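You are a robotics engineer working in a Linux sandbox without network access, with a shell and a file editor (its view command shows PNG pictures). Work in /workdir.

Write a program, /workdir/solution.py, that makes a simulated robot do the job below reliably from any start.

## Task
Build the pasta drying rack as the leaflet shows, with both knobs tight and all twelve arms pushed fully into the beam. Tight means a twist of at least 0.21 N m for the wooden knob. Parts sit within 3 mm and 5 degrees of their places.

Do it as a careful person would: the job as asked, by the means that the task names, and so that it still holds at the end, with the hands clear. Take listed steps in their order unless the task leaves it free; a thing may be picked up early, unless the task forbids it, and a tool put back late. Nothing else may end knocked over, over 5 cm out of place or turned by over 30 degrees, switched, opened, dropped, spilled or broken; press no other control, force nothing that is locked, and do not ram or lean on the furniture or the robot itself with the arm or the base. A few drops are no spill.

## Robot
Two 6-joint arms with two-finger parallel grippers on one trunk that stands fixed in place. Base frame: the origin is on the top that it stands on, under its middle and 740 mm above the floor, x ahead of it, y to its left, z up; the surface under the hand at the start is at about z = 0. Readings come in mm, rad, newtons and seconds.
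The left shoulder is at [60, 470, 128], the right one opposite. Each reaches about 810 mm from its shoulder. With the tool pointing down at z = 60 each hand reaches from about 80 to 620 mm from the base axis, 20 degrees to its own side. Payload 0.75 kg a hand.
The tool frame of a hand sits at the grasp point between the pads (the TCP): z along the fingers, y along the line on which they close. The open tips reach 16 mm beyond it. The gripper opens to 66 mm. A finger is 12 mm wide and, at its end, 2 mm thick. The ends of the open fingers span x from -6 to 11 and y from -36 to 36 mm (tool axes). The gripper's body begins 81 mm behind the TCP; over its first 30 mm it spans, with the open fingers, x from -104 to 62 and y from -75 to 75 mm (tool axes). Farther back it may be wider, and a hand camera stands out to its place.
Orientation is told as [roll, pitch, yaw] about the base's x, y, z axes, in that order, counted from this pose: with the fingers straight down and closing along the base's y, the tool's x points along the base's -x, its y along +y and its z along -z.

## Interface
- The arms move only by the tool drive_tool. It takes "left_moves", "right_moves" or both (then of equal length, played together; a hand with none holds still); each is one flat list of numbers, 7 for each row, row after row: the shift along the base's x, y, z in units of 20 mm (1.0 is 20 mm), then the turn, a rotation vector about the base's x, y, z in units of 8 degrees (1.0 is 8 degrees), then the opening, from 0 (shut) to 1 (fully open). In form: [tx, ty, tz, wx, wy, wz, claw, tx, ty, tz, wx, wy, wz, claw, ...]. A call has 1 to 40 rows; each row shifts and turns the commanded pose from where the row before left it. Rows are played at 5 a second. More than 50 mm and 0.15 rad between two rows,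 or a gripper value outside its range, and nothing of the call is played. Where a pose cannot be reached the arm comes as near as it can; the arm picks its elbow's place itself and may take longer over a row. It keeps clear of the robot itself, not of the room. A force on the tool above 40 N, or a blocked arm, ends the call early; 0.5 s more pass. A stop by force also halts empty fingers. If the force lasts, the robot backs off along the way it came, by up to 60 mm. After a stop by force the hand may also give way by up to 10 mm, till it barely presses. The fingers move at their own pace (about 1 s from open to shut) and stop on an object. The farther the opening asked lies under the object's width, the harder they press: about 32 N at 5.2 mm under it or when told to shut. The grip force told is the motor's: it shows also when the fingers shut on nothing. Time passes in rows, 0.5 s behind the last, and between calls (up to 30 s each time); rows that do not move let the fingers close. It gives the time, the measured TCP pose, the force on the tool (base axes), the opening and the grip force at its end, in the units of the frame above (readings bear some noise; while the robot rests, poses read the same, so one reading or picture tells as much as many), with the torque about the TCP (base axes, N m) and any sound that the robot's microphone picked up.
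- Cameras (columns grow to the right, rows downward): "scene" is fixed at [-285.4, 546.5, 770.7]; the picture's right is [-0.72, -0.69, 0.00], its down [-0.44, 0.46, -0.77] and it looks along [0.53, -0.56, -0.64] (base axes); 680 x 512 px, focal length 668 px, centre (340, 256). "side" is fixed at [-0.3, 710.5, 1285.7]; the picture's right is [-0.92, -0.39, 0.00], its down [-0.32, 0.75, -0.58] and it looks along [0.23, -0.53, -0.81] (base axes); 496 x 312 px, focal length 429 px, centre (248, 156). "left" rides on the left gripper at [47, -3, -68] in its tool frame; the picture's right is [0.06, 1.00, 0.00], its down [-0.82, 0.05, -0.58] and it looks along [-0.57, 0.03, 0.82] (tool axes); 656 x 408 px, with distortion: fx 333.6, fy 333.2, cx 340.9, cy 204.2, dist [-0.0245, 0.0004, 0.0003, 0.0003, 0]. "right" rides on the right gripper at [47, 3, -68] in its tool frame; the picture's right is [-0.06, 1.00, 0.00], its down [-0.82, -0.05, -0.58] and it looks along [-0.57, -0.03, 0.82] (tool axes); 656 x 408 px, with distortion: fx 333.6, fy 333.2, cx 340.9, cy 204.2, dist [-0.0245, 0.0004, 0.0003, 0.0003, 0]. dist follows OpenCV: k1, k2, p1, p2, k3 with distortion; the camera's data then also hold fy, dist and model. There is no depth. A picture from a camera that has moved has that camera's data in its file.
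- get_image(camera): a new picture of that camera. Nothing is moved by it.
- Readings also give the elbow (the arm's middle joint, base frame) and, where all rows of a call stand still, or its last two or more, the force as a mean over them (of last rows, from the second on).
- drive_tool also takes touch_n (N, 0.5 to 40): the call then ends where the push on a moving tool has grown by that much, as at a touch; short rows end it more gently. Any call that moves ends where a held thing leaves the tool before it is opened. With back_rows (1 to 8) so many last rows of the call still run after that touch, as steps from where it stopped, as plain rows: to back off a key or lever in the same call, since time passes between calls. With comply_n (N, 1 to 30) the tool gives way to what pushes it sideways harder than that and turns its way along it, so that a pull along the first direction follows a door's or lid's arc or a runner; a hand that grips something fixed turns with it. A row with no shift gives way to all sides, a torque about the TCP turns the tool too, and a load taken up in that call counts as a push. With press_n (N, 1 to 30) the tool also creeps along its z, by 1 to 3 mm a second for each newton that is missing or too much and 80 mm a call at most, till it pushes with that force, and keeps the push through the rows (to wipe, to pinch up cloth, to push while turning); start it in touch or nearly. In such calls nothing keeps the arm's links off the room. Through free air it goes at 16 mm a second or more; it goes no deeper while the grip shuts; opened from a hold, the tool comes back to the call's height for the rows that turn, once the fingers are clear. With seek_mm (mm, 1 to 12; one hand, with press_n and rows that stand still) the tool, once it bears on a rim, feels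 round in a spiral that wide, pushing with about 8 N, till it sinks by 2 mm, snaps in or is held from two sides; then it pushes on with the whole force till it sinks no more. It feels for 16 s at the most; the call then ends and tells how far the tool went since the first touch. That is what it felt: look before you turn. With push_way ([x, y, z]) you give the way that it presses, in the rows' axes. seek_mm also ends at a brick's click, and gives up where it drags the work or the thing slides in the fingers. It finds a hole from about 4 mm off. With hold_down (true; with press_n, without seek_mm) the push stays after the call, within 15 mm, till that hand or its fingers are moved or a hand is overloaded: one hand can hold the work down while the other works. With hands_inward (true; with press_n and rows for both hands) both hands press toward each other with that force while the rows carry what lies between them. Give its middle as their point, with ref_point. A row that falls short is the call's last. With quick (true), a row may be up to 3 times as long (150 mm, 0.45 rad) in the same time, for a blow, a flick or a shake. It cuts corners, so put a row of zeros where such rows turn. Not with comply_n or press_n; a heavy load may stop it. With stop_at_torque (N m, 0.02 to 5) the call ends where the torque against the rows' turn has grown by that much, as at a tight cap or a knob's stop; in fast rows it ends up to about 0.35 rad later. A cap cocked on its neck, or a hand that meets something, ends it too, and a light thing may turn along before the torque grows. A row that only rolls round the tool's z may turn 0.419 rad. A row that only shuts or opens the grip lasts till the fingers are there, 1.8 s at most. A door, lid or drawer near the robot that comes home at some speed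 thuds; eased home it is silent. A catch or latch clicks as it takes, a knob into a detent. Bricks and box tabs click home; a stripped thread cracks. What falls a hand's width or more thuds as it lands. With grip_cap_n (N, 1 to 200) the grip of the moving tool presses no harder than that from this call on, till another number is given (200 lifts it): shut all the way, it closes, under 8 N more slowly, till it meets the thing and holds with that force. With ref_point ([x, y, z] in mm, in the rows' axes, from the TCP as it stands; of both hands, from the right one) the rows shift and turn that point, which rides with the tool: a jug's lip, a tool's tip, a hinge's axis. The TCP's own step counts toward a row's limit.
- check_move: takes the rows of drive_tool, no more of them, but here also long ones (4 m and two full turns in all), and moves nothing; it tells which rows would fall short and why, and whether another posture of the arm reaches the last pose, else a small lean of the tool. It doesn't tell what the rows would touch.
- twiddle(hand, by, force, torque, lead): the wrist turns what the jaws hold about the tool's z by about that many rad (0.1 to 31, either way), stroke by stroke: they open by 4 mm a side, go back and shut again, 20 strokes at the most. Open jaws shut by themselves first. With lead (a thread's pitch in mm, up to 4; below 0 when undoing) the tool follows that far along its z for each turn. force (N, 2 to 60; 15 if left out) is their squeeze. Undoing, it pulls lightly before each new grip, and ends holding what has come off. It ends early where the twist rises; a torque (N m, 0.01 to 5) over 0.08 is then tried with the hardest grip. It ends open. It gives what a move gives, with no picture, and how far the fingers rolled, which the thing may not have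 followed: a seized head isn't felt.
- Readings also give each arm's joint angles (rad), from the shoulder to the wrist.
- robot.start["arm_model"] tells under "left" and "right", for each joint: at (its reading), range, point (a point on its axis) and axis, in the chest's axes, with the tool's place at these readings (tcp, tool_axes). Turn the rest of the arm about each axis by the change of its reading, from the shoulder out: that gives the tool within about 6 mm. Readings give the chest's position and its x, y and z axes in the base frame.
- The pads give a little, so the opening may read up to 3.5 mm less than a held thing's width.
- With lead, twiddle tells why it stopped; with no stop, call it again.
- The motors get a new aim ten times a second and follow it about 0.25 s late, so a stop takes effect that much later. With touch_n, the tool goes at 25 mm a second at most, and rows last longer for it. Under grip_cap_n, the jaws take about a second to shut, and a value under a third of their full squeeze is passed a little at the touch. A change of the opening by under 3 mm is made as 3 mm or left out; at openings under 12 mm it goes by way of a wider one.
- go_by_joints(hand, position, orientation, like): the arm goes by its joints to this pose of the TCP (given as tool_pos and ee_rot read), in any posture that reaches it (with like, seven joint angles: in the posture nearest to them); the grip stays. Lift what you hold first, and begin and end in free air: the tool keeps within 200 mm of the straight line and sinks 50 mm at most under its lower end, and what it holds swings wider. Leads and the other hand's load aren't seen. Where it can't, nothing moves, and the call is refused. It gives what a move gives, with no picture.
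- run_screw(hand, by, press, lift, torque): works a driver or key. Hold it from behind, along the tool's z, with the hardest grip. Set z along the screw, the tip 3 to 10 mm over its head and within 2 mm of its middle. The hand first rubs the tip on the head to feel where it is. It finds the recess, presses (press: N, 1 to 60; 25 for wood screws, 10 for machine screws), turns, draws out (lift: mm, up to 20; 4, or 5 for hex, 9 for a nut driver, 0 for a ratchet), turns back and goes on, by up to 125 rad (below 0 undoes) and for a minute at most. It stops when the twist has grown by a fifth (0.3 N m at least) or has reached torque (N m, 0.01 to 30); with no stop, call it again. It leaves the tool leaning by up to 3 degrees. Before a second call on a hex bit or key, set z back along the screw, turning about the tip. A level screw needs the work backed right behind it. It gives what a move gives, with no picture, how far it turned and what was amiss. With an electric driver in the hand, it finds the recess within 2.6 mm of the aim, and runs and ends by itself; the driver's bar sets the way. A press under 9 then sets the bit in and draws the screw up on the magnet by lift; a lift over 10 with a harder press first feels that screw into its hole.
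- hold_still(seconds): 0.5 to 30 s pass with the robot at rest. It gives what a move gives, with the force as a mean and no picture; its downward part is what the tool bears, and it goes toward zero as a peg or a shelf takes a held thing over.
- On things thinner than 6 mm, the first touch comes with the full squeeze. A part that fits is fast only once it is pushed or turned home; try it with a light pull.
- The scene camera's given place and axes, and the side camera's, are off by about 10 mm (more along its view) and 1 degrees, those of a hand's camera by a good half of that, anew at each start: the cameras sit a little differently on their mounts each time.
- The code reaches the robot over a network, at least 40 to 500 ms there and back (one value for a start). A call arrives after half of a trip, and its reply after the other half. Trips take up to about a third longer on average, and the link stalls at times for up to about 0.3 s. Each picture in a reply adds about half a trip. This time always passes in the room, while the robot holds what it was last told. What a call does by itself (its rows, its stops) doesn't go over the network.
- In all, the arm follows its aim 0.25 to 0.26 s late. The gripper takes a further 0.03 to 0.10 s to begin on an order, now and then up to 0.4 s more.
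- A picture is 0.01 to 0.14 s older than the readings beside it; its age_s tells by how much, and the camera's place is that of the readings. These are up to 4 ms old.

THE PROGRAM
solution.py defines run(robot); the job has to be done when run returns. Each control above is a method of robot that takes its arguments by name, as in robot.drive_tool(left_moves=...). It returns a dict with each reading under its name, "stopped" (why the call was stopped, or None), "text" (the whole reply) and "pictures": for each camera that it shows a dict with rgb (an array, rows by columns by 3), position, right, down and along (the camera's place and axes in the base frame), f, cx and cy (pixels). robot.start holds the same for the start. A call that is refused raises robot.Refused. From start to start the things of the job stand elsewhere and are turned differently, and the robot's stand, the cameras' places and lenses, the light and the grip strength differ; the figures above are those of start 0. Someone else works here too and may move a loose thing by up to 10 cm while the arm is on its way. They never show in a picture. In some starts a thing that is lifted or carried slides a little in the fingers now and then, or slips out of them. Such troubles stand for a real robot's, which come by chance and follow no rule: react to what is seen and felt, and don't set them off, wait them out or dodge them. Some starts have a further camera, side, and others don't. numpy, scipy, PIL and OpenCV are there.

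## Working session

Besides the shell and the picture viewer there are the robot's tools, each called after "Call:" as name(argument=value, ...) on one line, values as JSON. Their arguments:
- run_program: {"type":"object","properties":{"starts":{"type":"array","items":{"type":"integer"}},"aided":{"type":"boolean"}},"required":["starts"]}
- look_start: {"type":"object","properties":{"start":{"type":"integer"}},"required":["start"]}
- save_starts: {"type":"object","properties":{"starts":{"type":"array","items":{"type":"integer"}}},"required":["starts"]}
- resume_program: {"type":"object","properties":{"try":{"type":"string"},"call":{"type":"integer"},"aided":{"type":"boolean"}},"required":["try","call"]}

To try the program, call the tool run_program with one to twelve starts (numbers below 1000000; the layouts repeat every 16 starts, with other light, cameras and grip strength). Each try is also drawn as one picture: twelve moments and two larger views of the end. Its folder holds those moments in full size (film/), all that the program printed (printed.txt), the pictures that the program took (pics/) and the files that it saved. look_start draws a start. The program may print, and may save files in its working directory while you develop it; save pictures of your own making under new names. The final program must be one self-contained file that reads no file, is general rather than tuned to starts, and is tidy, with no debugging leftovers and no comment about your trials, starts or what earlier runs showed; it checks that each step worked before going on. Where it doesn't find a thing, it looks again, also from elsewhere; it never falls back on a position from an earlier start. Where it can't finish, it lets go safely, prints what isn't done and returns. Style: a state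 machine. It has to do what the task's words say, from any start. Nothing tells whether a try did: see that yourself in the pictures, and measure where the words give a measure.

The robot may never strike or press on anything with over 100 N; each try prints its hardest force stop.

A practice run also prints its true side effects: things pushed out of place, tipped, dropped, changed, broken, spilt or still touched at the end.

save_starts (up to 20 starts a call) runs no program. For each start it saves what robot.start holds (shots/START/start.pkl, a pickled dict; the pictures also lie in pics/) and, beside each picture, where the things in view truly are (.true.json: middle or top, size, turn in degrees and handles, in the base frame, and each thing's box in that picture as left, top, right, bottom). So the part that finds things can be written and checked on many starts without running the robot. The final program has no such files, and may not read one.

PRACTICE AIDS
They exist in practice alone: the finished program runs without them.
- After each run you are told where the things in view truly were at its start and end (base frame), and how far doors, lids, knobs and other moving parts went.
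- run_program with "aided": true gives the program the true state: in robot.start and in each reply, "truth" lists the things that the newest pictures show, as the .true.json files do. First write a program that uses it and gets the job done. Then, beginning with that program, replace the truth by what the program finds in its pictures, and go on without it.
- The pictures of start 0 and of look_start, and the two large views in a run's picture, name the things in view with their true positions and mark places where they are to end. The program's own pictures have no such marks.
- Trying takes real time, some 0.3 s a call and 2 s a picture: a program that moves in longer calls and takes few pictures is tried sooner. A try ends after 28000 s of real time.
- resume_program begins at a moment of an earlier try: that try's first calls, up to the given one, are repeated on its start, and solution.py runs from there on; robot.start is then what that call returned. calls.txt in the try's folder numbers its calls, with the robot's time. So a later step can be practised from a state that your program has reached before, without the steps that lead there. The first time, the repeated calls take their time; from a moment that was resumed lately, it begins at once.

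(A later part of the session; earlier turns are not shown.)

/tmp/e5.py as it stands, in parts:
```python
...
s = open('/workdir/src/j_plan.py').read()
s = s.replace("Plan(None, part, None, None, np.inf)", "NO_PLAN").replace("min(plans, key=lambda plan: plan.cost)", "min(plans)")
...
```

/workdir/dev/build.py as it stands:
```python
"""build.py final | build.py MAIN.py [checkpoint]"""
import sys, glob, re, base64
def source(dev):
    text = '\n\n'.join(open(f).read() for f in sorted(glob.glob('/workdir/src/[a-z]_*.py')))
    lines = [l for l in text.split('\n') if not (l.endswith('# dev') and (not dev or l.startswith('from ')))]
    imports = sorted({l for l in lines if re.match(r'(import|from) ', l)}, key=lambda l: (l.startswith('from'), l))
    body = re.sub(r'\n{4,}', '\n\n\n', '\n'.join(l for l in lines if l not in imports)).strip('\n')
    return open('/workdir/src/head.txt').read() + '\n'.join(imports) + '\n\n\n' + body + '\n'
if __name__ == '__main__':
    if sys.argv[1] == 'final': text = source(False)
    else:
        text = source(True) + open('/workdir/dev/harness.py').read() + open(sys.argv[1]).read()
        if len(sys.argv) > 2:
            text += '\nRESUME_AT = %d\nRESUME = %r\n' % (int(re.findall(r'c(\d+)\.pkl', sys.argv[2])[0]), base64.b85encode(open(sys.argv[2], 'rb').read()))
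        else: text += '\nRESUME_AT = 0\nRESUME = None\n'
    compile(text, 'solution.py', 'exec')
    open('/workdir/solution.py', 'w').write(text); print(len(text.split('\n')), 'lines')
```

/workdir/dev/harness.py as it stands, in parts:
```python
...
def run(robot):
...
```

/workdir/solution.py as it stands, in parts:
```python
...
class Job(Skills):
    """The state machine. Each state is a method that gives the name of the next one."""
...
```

```bash
cd /workdir && cat dev/harness.py && cat > dev/e26.py <<'EOF'
def main(robot, job):
    job = job or Job(robot)
    try: job.run()
    finally: print([(i, t[:50]) for i, s in enumerate(job.seats) for t in s.troubles[:4]], 'mends', sum(s.mends for s in job.seats))
EOF
python3 dev/build.py dev/e26.py && rm -rf tmp/src_051 && cp -r src tmp/src_051 && tail -8 solution.py
```

```text
# ================= dev harness
import pickle, time, sys, io, base64, zlib, traceback, types, os
np.set_printoptions(precision=2, suppress=True, linewidth=200)
class Dev:
    out = None; n = 0; log = []; view = None; im = None; truth = []; save_pics = True
def say(*a):
    if Dev.out is None: Dev.out = open('notes.txt', 'w')
    print(Dev.n, *a, file=Dev.out, flush=True)
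def flush_picture():
    if Dev.im is not None and Dev.save_pics:
        cv2.imwrite('v%04d_%s.jpg' % (Dev.at, Dev.view.name), Dev.im[..., ::-1], [cv2.IMWRITE_JPEG_QUALITY, 92])
    Dev.im = None
def paint(v, fit, good=(0, 255, 0)):
    if Dev.view is not v or Dev.im is None:
        flush_picture(); Dev.view = v; Dev.at = Dev.n
        Dev.im = cv2.resize((255 * (v.rgb / 255.) ** .75).astype(np.uint8), None, fx=1.5, fy=1.5, interpolation=cv2.INTER_CUBIC)
    if fit.count:
        for (u, w), h in zip(v.project(apply(fit.T, fit.outline.points)), fit.hit):
            cv2.circle(Dev.im, (int(round((u + .5) * 1.5 - .5)), int(round((w + .5) * 1.5 - .5))), 1, good if h > .3 else (255, 0, 0), -1)
def six(xi): return '[%.1f %.1f %.1f | %.1f %.1f %.1f]' % (*xi[:3], *(np.asarray(xi[3:]) / DEG))
def note(what, *a):
    if what == 'follow':
        v, part, fit, T, steady, wider = a
        paint(v, fit, (0, 255, 0) if steady else (255, 160, 0))
        say('  follow', v.name, part.kind, part.index.start // 6, 'n%d s%.2f p%.2f e%.2f' % (fit.count, fit.support, fit.proof, min(fit.ends, default=9)), 'ok' if steady else 'NO', 'WIDER' * bool(wider), six(between(T, fit.T)),
            'chi %.0f' % v.belief.surprise(v.camera, part, fit, v.noise(part.kind, T)) if fit.count else '')
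    elif what == 'fingers':
        v, hand, fit, T = a; paint(v, fit, (0, 200, 255))
        say('  fingers', hand.name, 'n%d s%.2f' % (fit.count, fit.support), six(between(T, fit.T)))
    elif what == 'candidate':
        v, kind, fit, rest, image = a; v.stats = ''; ok = fit.count and v.convincing(kind, fit, image) and (v.stands_out(kind, fit.T, image) or abs(rest[2, 3] - 45) < 2)
        if ok: paint(v, fit, (255, 255, 255))
        if fit.support > .7: say('  candidate', v.name, kind, rest[:3, 3].round(), 's%.2f p%.2f fill %.2f %s share %.2f' % (fit.support, fit.proof, v.filled(kind, fit.T, image), v.stats, v.share(SHAPES[kind], fit.T)[1]), 'FOUND' * bool(ok))
    elif what == 'settle':
        hand, miss, T = a; say('  settle', hand.name, six(np.r_[T[:3, :3] @ miss[:3], T[:3, :3] @ miss[3:]]))
    elif what == 'checkpoint': checkpoint(*a)
    else: say(what, *a)
class Pick(pickle.Pickler):
    def persistent_id(s, o):
        if isinstance(o, Rec): return 'robot'
        if isinstance(o, (type, types.FunctionType)) and globals().get(o.__name__) is o and o.__module__ == Dev.__module__: return o.__name__
def checkpoint(job, tag=''):
    b = io.BytesIO(); Pick(b, 1).dump(job)
    open('c%04d.pkl' % Dev.n, 'wb').write(zlib.compress(b.getvalue()))
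def restore(blob, robot):
    class Un(pickle.Unpickler):
        def persistent_load(s, k): return robot if k == 'robot' else globals()[k]
    return Un(io.BytesIO(zlib.decompress(blob))).load()
class Rec:
    def __init__(s, robot):
        s.robot = robot; s.start = robot.start; s.Refused = robot.Refused; s.add('start', {}, robot.start)
    def add(s, n, kw, r):
        e = {k: v for k, v in r.items() if k != 'pictures'}
        e['pictures'] = {c: dict(p, rgb=None) for c, p in r.get('pictures', {}).items()}
        Dev.log.append((Dev.n, n, kw, e))
        if r.get('truth'): Dev.truth = r['truth']
    def __getattr__(s, n):
        def f(**kw):
            Dev.n += 1
            r = getattr(s.robot, n)(**kw); s.add(n, kw, r)
            if n == 'get_image': say('picture', kw['camera']); return r
            hs = [h for h in ('left', 'right') if h + '_moves' in kw or kw.get('hand') == h]
            extra = [l for l in r['text'].split('\n') if not l.startswith(('left_', 'right_', 'clock', 'chest', 'truth')) and 'joints allow' not in l]
            say(n, {k: (len(v) // 7 if 'moves' in k else np.round(v, 2).tolist() if isinstance(v, (list, float)) else v) for k, v in kw.items()}, 't%.1f' % r['clock'],
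                *['p%s F%s M%s gap%.1f' % (r[h + '_tool_pos'], r[h + '_ft_force'], r[h + '_torque'], r[h + '_finger_gap']) for h in hs], ' / '.join(extra)[:600])
            return r
        return f
def run(robot):
    Dev.n = RESUME_AT
    robot = Rec(robot); t = time.time()
    try:
        main(robot, restore(base64.b85decode(RESUME), robot) if RESUME else None)
    except Exception:
        say(traceback.format_exc()); print(traceback.format_exc()[-700:])
    finally:
        flush_picture(); pickle.dump(Dev.log, open('log.pkl', 'wb'))
        print('calls', Dev.n, 'real %.0f s, cpu %.0f s' % (time.time() - t, time.process_time()))
2656 lines
        print('calls', Dev.n, 'real %.0f s, cpu %.0f s' % (time.time() - t, time.process_time()))
def main(robot, job):
    job = job or Job(robot)
    try: job.run()
    finally: print([(i, t[:50]) for i, s in enumerate(job.seats) for t in s.troubles[:4]], 'mends', sum(s.mends for s in job.seats))

RESUME_AT = 0
RESUME = None
```

```bash
cd /workdir && cat src/k_skills.py
```

```text
from j_plan import *  # dev


# ---------------------------------------------------------------- taking, laying down and fitting parts

PLAY = {'foot': spread(0.25, 0.2), 'post': spread(0.2, 0.6), 'beam': spread((2, 2, 0.3), 0.6), 'knob': spread(0.5, 1),
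        'arm': spread(0.3, (0.3, 0.4, 1.8))}   # of a part in its seat, at the face that has entered
SWAY = about(shift(z=-BEAM_Z), spread((0.4, 0.3, 0.6), (0.9, 0.15, 0.6)))   # of the beam, from one touch to the next
TIGHT = 0.21    # N m
STROKE = 2.7    # rad that the wrist turns to either side
FREE_RUN = 37   # rad that a knob surely turns before it meets the beam


class Skills(Body):
    """What the hands can do with a part."""

    misses = 0   # how often in a row a part was not where the fingers sought it

    def rest(self, hand):
        if travel(hand.q, hand.home) > 80:
            self.go(hand, hand.home)

    def look(self, hand, doubted=None):
        """Takes in all that the hand's camera shows. A held part may have slid, and the doubted one may have moved.

        Gives for each part whether it is there, or None where the picture can't tell."""
        room, sight = self.room, self.photograph(hand.name)
        loads = [each.load for each in room.hands if each.load is not None]
        root = room.base if doubted is not None and doubted.seat else doubted
        near = [part for part in room.parts if part not in loads + [doubted] and norm(part.place - hand.camera.place) < 330]
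        riding = [part for part in near if root is room.base and (part is root or part.parent is not None)]
        found = sight.follow_all([part for part in near if part not in riding])
        if doubted is not None:
            found[doubted] = sight.follow(doubted, (root, flat(root.world, 5, 3) + propped(root.world) * (root.kind not in ('knob', 'base'))))
        found.update(sight.follow_all(riding))
        for load in loads:
            slip = turned(spread((5, 0.2, 3), (0.3, 5, 0.3)), load.T[:3, :3])
            found[load] = sight.follow(load, (load, slip)) and (load.fit.proven(0.76) or load.fit.proven(0.5, 0.4))
        return found

    def confirm(self, hand, part):
        """Makes sure of a part before the fingers. Less proof will do for one that was just looked for anew.

        From so near, a part that has moved along its length is easily mistaken."""
        needed = np.multiply((0.78, 0.4) if part.kind in ('arm', 'knob') else (0.66, 0.22), 0.85 ** self.misses)
        before, seen = part.world, self.look(hand, part)[part]
        if not (seen and part.fit.proven(*needed) and abs(between(before, part.world)[0]) < 9 * (1 + self.misses)):
            self.lose(part, f'the {part.kind} is not where it was')

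    def lose(self, part, why):
        self.misses += 1
        if part.seat is None:
            self.room.forget(part)
        raise Trouble(why)

    def clasp(self, hand, part, grasp):
        """Closes the fingers on a part."""
        near = grasp @ shift(z=-30)
        self.room.shunned.append(part.world @ grasp)
        hand.opening, hand.width = OPEN, 26 if part.kind == 'beam' and abs(grasp[2, 1]) > 0.7 else WIDTHS[part.kind]
        self.go(hand, hand.posture(part.world @ grasp @ shift(z=-STANDOFF)))
        self.confirm(hand, part)
        hand.opening = jaws(hand.width)
        self.glide(hand, part.world @ near)
        self.settle(hand, part.world @ near, 3.0)
        self.confirm(hand, part)
        self.glide(hand, part.world @ grasp @ shift(z=-2), 0.25)
        self.confirm(hand, part)
        if self.settle(hand, part.world @ grasp, 1.5) > 4:
            self.lose(part, f'something keeps the fingers from the {part.kind}')
        self.squeeze(hand, part)
        self.room.shunned.pop()
        self.misses = 0

    def holds(self, hand):
        return -5 < hand.gap - hand.width < 3

    def squeeze(self, hand, part):
        self.grip(hand, 0)
        if not self.holds(hand):
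            raise Trouble(f'the fingers did not close on the {part.kind}')

    def draw_back(self, hand):
        """Takes the fingers off whatever they are near."""
        if self.room.obstacles(fixtures=False).distance(*hand.balls(hand.q[None], hand.gap)) < 12:
            self.grip(hand, min(hand.gap + 14, OPEN) if hand.opening == 0 else hand.opening)
            self.glide(hand, hand.tool.world @ shift(z=-45), 0.25)

    def hold(self, plan):
        """Closes the fingers on a part, which then rides with them."""
        hand, part = plan.hand, plan.part
        self.clasp(hand, part, plan.cant @ plan.grasp)
        hand.origin = part.world @ plan.cant
        T = inv(plan.grasp @ step(between(hand.origin @ plan.grasp, hand.tool.world) * [1, 0, 1, 0, 1, 0]))
        self.belief.reset(part, T, turned(spread((1, 0.3, 1), (0.5, 1, 0.5)), T[:3, :3]), hand.tool)
        hand.load = part

    def take(self, plan):
        self.rest(self.room.other(plan.hand))
        self.hold(plan)
        self.glide(plan.hand, shift(z=60) @ plan.hand.tool.world)

    def drag(self, plan):
        """Slides the rack over the table by one of its posts, till its base is at the plan's goal."""
        hand, post, base = plan.hand, plan.part, self.room.base
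        self.clasp(hand, post, plan.grasp)
        held = inv(base.world) @ hand.tool.world
        for _ in range(30):
            miss = between(base.world, plan.goal) * [1, 1, 0, 0, 0, 1]
            length = np.hypot(norm(miss[:2]), 110 * miss[5])
            note('  drag', six(miss), six(between(base.world @ held, hand.tool.world)))  # dev
            if length < 7:
                break
            hand.course = hand.q
            self.press(hand, base.world @ step(miss * min(1, 20 / length)) @ held, 3 * base.world[:3, :3] @ miss[:3] / length,
                       speed=0.25)
            moved = between(base.world @ shift(*held[:3, 3]), hand.tool.world @ pose(held[:3, :3].T)) * [1, 1, 0, 0, 0, 1]
            base.T = base.T @ shift(*held[:3, 3]) @ step(moved) @ shift(*-held[:3, 3])
            self.belief.loosen(base, flat(base.T, 2, 2))
            self.look(hand, base)
        self.ease(hand)
        self.grip(hand, OPEN)
        self.glide(hand, hand.tool.world @ shift(z=-STANDOFF))
        self.belief.loosen(base, flat(base.T, 2, 2))
        self.look(hand, base)

    def lay_down(self, hand, spot):
        part = hand.load
        self.go(hand, hand.posture(shift(z=55) @ spot @ inv(part.T)))
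        self.look(hand)
        self.glide(hand, shift(z=10) @ spot @ inv(part.T))
        self.settle(hand, shift(z=1) @ spot @ inv(part.T), 2.0, tries=3)
        self.grip(hand, jaws(hand.width))
        off = between(shift(*spot[:3, 3]), part.world @ pose(spot[:3, :3].T)) * [1, 1, 0, 0, 0, 1]
        T = shift(*spot[:3, 3]) @ step(off) @ pose(spot[:3, :3])
        self.belief.reset(part, T, flat(T, 2, 1.5) + FIT_NOISE)
        hand.load = None
        self.glide(hand, hand.tool.world @ shift(z=-STANDOFF))
        self.look(hand, part)

    def unsettle(self):
        """The rack has been touched: it may have slid a little, and what stands on its base may have swayed."""
        base, light = self.room.base, not any(post.seat for post in self.room.all('post'))
        self.belief.loosen(base, flat(base.T, 1.8, 0.5) if light else flat(base.T, 0.7, 0.3))
        wobbly = [post for post in self.room.all('post') if post.parent is base]
        for post in wobbly:
            self.belief.loosen(post, about(shift(-100), spread(0.05, 0.5)))
        for beam in self.room.all('beam'):
            if beam.parent is base:
                self.belief.loosen(beam, spread((1.5, 1.5, 0.1), (0.3, 0.1, 0.8)) if wobbly else SWAY)
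                self.belief.tether(beam, beam.seat.T, 15 * SWAY + spread(4, 1))
            for arm in self.room.all('arm'):
                if arm.parent is beam:
                    self.belief.loosen(arm, about(shift(-66), spread((0.2, 0.01, 0.01), (0.01, 0.05, 0.7))))

    def clamp(self):
        """With both knobs tight, the posts and the beam sway as one."""
        beam, = self.room.all('beam')
        for post in self.room.all('post'):
            self.belief.reset(post, inv(beam.seat.T) @ post.seat.T, about(shift(100), spread((0.1, 0.4, 0.4), (1.5, 0.2, 0.2))), beam)

    def watch(self, entry, strictly=False):
        """Makes sure that the load is still held and that the rack is where it was. Strictly, no camera may doubt the load."""
        views = [self.look(hand, entry.holder) for hand in entry.eyes[::-1]]
        note('  seen', six(entry.offset()))  # dev
        for part in (entry.part, entry.holder):
            seen = [view.get(part) for view in views]
            if False in seen and (True not in seen or strictly and part is entry.part):
                raise Trouble(f'the {part.kind} is not where it should be')
        if not self.holds(entry.hand):
            raise Trouble(f'the {entry.part.kind} has slipped from the fingers')

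    def bear(self, entry, place, tilt=(0, 0, 0), force=(0, 0, 0), speed=0.12):
        self.press(entry.hand, entry.tool(place, tilt), entry.push(force), entry.point, speed)
        note('  bear', np.round(place, 1), tilt, force, six(entry.offset()))  # dev

    def face_sidelong(self, hand, point, distance, swerve=0.0, **options):
        way = rz(swerve) @ unit((point - hand.stand.place) * [1, 1, 0]) - 0.5 * EZ
        hand.opening = OPEN
        return self.face(hand, point, distance, way=way, **options)

    def call_helper(self, entry):
        """Brings the other hand to where it sees a seat from the side."""
        hand, helper = entry.hand, self.room.other(entry.hand)
        postures = [hand.posture(entry.tool(*each[:2])) for each in entry.steps]
        point, distance = (entry.mouth[:3, 3] + 20 * EZ, 230) if entry.part.kind == 'arm' else (entry.mouth[:3, 3], 160)
        if self.face_sidelong(helper, point, distance, beside=postures):
            entry.eyes.append(helper)
        self.watch(entry, strictly=entry.part.kind in DARK_KINDS)

    def enter(self, entry, vigour):
        """Leads the held part into the mouth of its seat, with so many times the usual push to the side.

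        Backs out and gives False if it doesn't go in."""
        hand, (place, tilt, _) = entry.hand, entry.steps[0]
        self.glide(hand, entry.tool(place, tilt), 0.3)
        self.watch(entry)
        self.settle(hand, entry.tool(place, tilt), 1.5, entry.point, tries=2)
        entry.untouched = entry.mouth
        for to, lean, force in entry.steps[1:]:
            self.bear(entry, to, lean, np.multiply(force, (vigour, vigour, 1)))
            height = entry.offset()[2]
            if height > to[2] + 9 or (height < -4.5 and not lean[1]):
                break
        self.unsettle()
        self.watch(entry)
        offset = entry.offset()
        note('ENTER', entry.part.kind, six(offset))  # dev
        slide = {'arm': self.slide_in, 'post': self.slide_home, 'beam': self.slide_home}.get(entry.part.kind)
        entered = entry.sunk() > (1.5 if slide else 2.1) and norm(offset[:2]) < 9 and norm(offset[3:5]) < (7 if slide else 4) * DEG
        if entered and (slide is None or slide(entry)):
            return True
        self.bear(entry, (*entry.offset()[:2], place[2] + 3 + entry.yielded), speed=0.12)
        self.unsettle()
        self.watch(entry)
        return False

    def slide_home(self, entry):
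        """Pushes the held part on into its seat, harder where it sticks. Gives whether it is deep enough to be let go."""
        force, offset = 1.0, entry.offset()
        keep = 0.4 if entry.part.kind == 'beam' else 1   # the beam has made the posts lean
        while force <= 5:
            self.bear(entry, (*keep * offset[:2], max(offset[2] - 4, -entry.depth - 1)), force=(0, 0, -force), speed=0.15)
            before, offset = offset, entry.offset()
            if offset[2] < -entry.depth - 4 or norm(keep * offset[:2]) > 5:
                break
            if before[2] - offset[2] < 1.5:
                force += 4
        self.unsettle()
        self.watch(entry)
        note('SHORT', entry.offset()[2] + entry.depth)  # dev
        return entry.sunk() > (14 if entry.part.kind == 'post' else 5)

    def slide_in(self, entry):
        """Slides a held arm on to the bottom of its hole, and gives whether it is deep enough to be let go.

        Where it binds the rack tips away. Then it is jiggled, and held low so that it draws the rack back."""
        depth, bound = entry.sunk(), False
        for _ in range(10):
            tipped = max(entry.yielded - 3, 0)
            x, z = min(0.6 * tipped, 4), tipped - np.clip(entry.depth + 2, depth + 2, depth + 5)
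            way = [(x - 1.5, 0, z), (x, 1.5, z), (x + 1.5, 0, z), (x, -1.5, z)] * int(bound) + [(x, 0, z)]
            self.move(entry.hand, [entry.hand.posture(entry.tool(place)) for place in way], 0.12, entry.push(-EZ), entry.point)
            self.unsettle()
            self.watch(entry)
            gain, depth = entry.sunk() - depth, entry.sunk()
            note('  slide', bound, 'yielded %.1f depth %.1f' % (-between(entry.untouched, entry.mouth)[2], depth))  # dev
            if not 1 < depth < entry.depth + 8:
                return False
            if gain < 1 and depth > entry.depth - (4 if bound else 2):
                break
            bound = gain < 2.5
        return depth > entry.depth / 2

    def screw(self, hand, seat, free):
        """Turns a gripped knob down its stud, stroke by stroke, till it is tight. It runs free for `free` rad."""
        borne = []
        for _ in range(14):
            self.ease(hand, force=-3 * EZ)
            quick = min(free, STROKE - hand.q[5])
            if quick > 0:
                self.roll(hand, quick)
                free -= quick
            borne.append(self.tighten(hand))
            note('TWIST', np.array(borne))  # dev
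            if max(borne) > TIGHT * (1.3 if np.sum(np.array(borne) > 0.8 * TIGHT) < 3 else 1.03):
                seat.tight = True
                return
            self.ease(hand, force=-EZ)
            self.grip(hand, WIDTHS['knob'] + 16)
            self.belief.reset(seat.part, seat.T @ shift(z=free / 5), spread((0.7, 0.7, 3), 1), self.room.all('beam')[0])
            hand.load = None
            self.glide(hand, shift(z=8) @ hand.tool.world, 0.2)
            self.roll(hand, -STROKE - hand.q[5])
            self.regrip(hand, seat)
        raise Trouble('the knob does not get tight')

    def regrip(self, hand, seat):
        beam, = self.room.all('beam')
        self.unsettle()
        if self.look(hand, beam)[beam] is False:
            raise Trouble('the beam is not where it should be')
        place = *seat.part.place[:2], (beam.world @ seat.T)[2, 3] + 10
        self.settle(hand, pose(frame(-EZ, hand.tool.world[:3, 1]), place), 1.2, tries=3)
        self.squeeze(hand, seat.part)

    def screw_on(self, hand, seat):
        """Takes up a knob that is only part way down its stud, and tightens it."""
        posture = hand.posture(pose(ry(np.pi), seat.part.place + 36 * EZ))
        posture[5], hand.width, hand.opening = -STROKE, WIDTHS['knob'], WIDTHS['knob'] + 16
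        self.go(hand, posture)
        self.regrip(hand, seat)
        self.screw(hand, seat, 0)
        self.let_go(hand, seat)

    def tighten(self, hand):
        """Ends a stroke in small steps, till the knob is well tight or the fingers slip. Gives the greatest twist."""
        most, twist, tries = 0.0, 0.0, 14
        while hand.q[5] < STROKE - 0.1 and most < 1.35 * TIGHT and twist > most - 0.12 and tries:
            snug = twist > 0.55 * TIGHT
            self.roll(hand, 0.035 if snug else 0.22, 0.02 if snug else 0.12)
            twist, tries = hand.twist, tries - snug
            most = max(most, twist)
            note('  twist %.2f %.2f' % (hand.twist, hand.torque[2]))  # dev
        return most

    def let_go(self, hand, seat):
        """Leaves a part to its holder and draws the hand back."""
        self.ease(hand)
        self.grip(hand, WIDTHS[seat.kind] + 14)
        self.expect(seat)
        hand.load = None
        self.glide(hand, hand.tool.world @ shift(z=-24 if seat.kind == 'knob' else -40))

    def expect(self, seat, short=0.0, doubt=0.0):
        """Takes a part to be about so many mm short of the bottom of its seat."""
        way = np.concatenate([seat.T[:3, :3].T @ seat.way, np.zeros(3)])
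        covariance = PLAY[seat.kind] + doubt ** 2 * (np.outer(way, way) + spread(0.1, 0.05 if seat.kind == 'arm' else 0.4))
        self.belief.reset(seat.part, shift(*-short * seat.way) @ seat.rest, about(seat.face, covariance),
                          self.room.all(seat.holder)[0])

    def readings(self, seat):
        """By how many mm a part is short of its seat or askew in it, from each of a few views that show it."""
        part, holder, way = seat.part, self.room.all(seat.holder)[0], seat.T[:3, :3].T @ seat.way
        for turn, swerve in enumerate((0, 0.5, -0.5, 0.2)):
            self.expect(seat, turn // 2 * 0.4 * seat.depth, 4)
            if seat.kind == 'arm':
                hand = seat.hand
                self.rest(self.room.other(hand))
                hand.opening = OPEN
                self.face(hand, apply(part.world, 20 * EX), 190, way=ry(swerve) @ -EZ, marks=apply(part.world, [85 * EX, -75 * EX]))
            else:
                hand = seat.hand if turn % 2 else self.room.other(seat.hand)
                if turn:
                    self.rest(self.room.other(hand))
                self.face_sidelong(hand, (part.world @ seat.face)[:3, 3] + 15 * EZ, 160, swerve)
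            self.unsettle()
            found = self.look(hand, holder)
            seen = found.get(part) and found[holder] is not False
            off = between(seat.rest @ seat.face, part.T @ seat.face)
            doubt = np.sqrt(way @ self.belief.predict(holder, part)[1][:3, :3] @ way)
            note('CHECK', part.kind, seen, six(off), 'short %.1f +- %.1f' % (-off[:3] @ way, doubt), seen and 'p%.2f e%.2f' % (part.fit.proof, min(part.fit.ends, default=9)))  # dev
            if seen and part.fit.proven(0.6):
                sure = doubt < 1.2 and part.fit.proven(0.72, 0.5 if seat.kind == 'arm' else 0.24)
                yield max(-off[:3] @ way, 40 * norm(np.cross(way, off[3:]))) if sure else seat.depth

    def poke(self, plan, seat):
        """Pushes a part down to the bottom of its seat."""
        hand, holder, clear = plan.hand, self.room.all(seat.holder)[0], 22 + STUD * (seat.kind == 'post')

        def tool(above):
            return shift(z=above) @ holder.world @ seat.T @ plan.grasp

        self.go(hand, hand.posture(tool(clear + 20)))
        self.look(hand, holder)
        self.grip(hand, 14)
        self.settle(hand, tool(clear), 1.5, tries=3)
        self.press(hand, tool(0), -12 * EZ, FINGERTIPS, 0.08)
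        self.press(hand, tool(22), speed=0.2)
        self.glide(hand, tool(clear + 20))

    def slide_on(self, hand, seat):
        """Takes hold of an arm that is only part way in its hole, and slides it home."""
        plan = Plan(hand, seat.part, seat.grasp, seat.T, 0)
        self.hold(plan)
        entry = Entry(self.room, plan, seat, *ENTRIES['arm'][2])
        self.call_helper(entry)
        entry.untouched = entry.mouth
        self.slide_in(entry)
        self.let_go(hand, seat)
```

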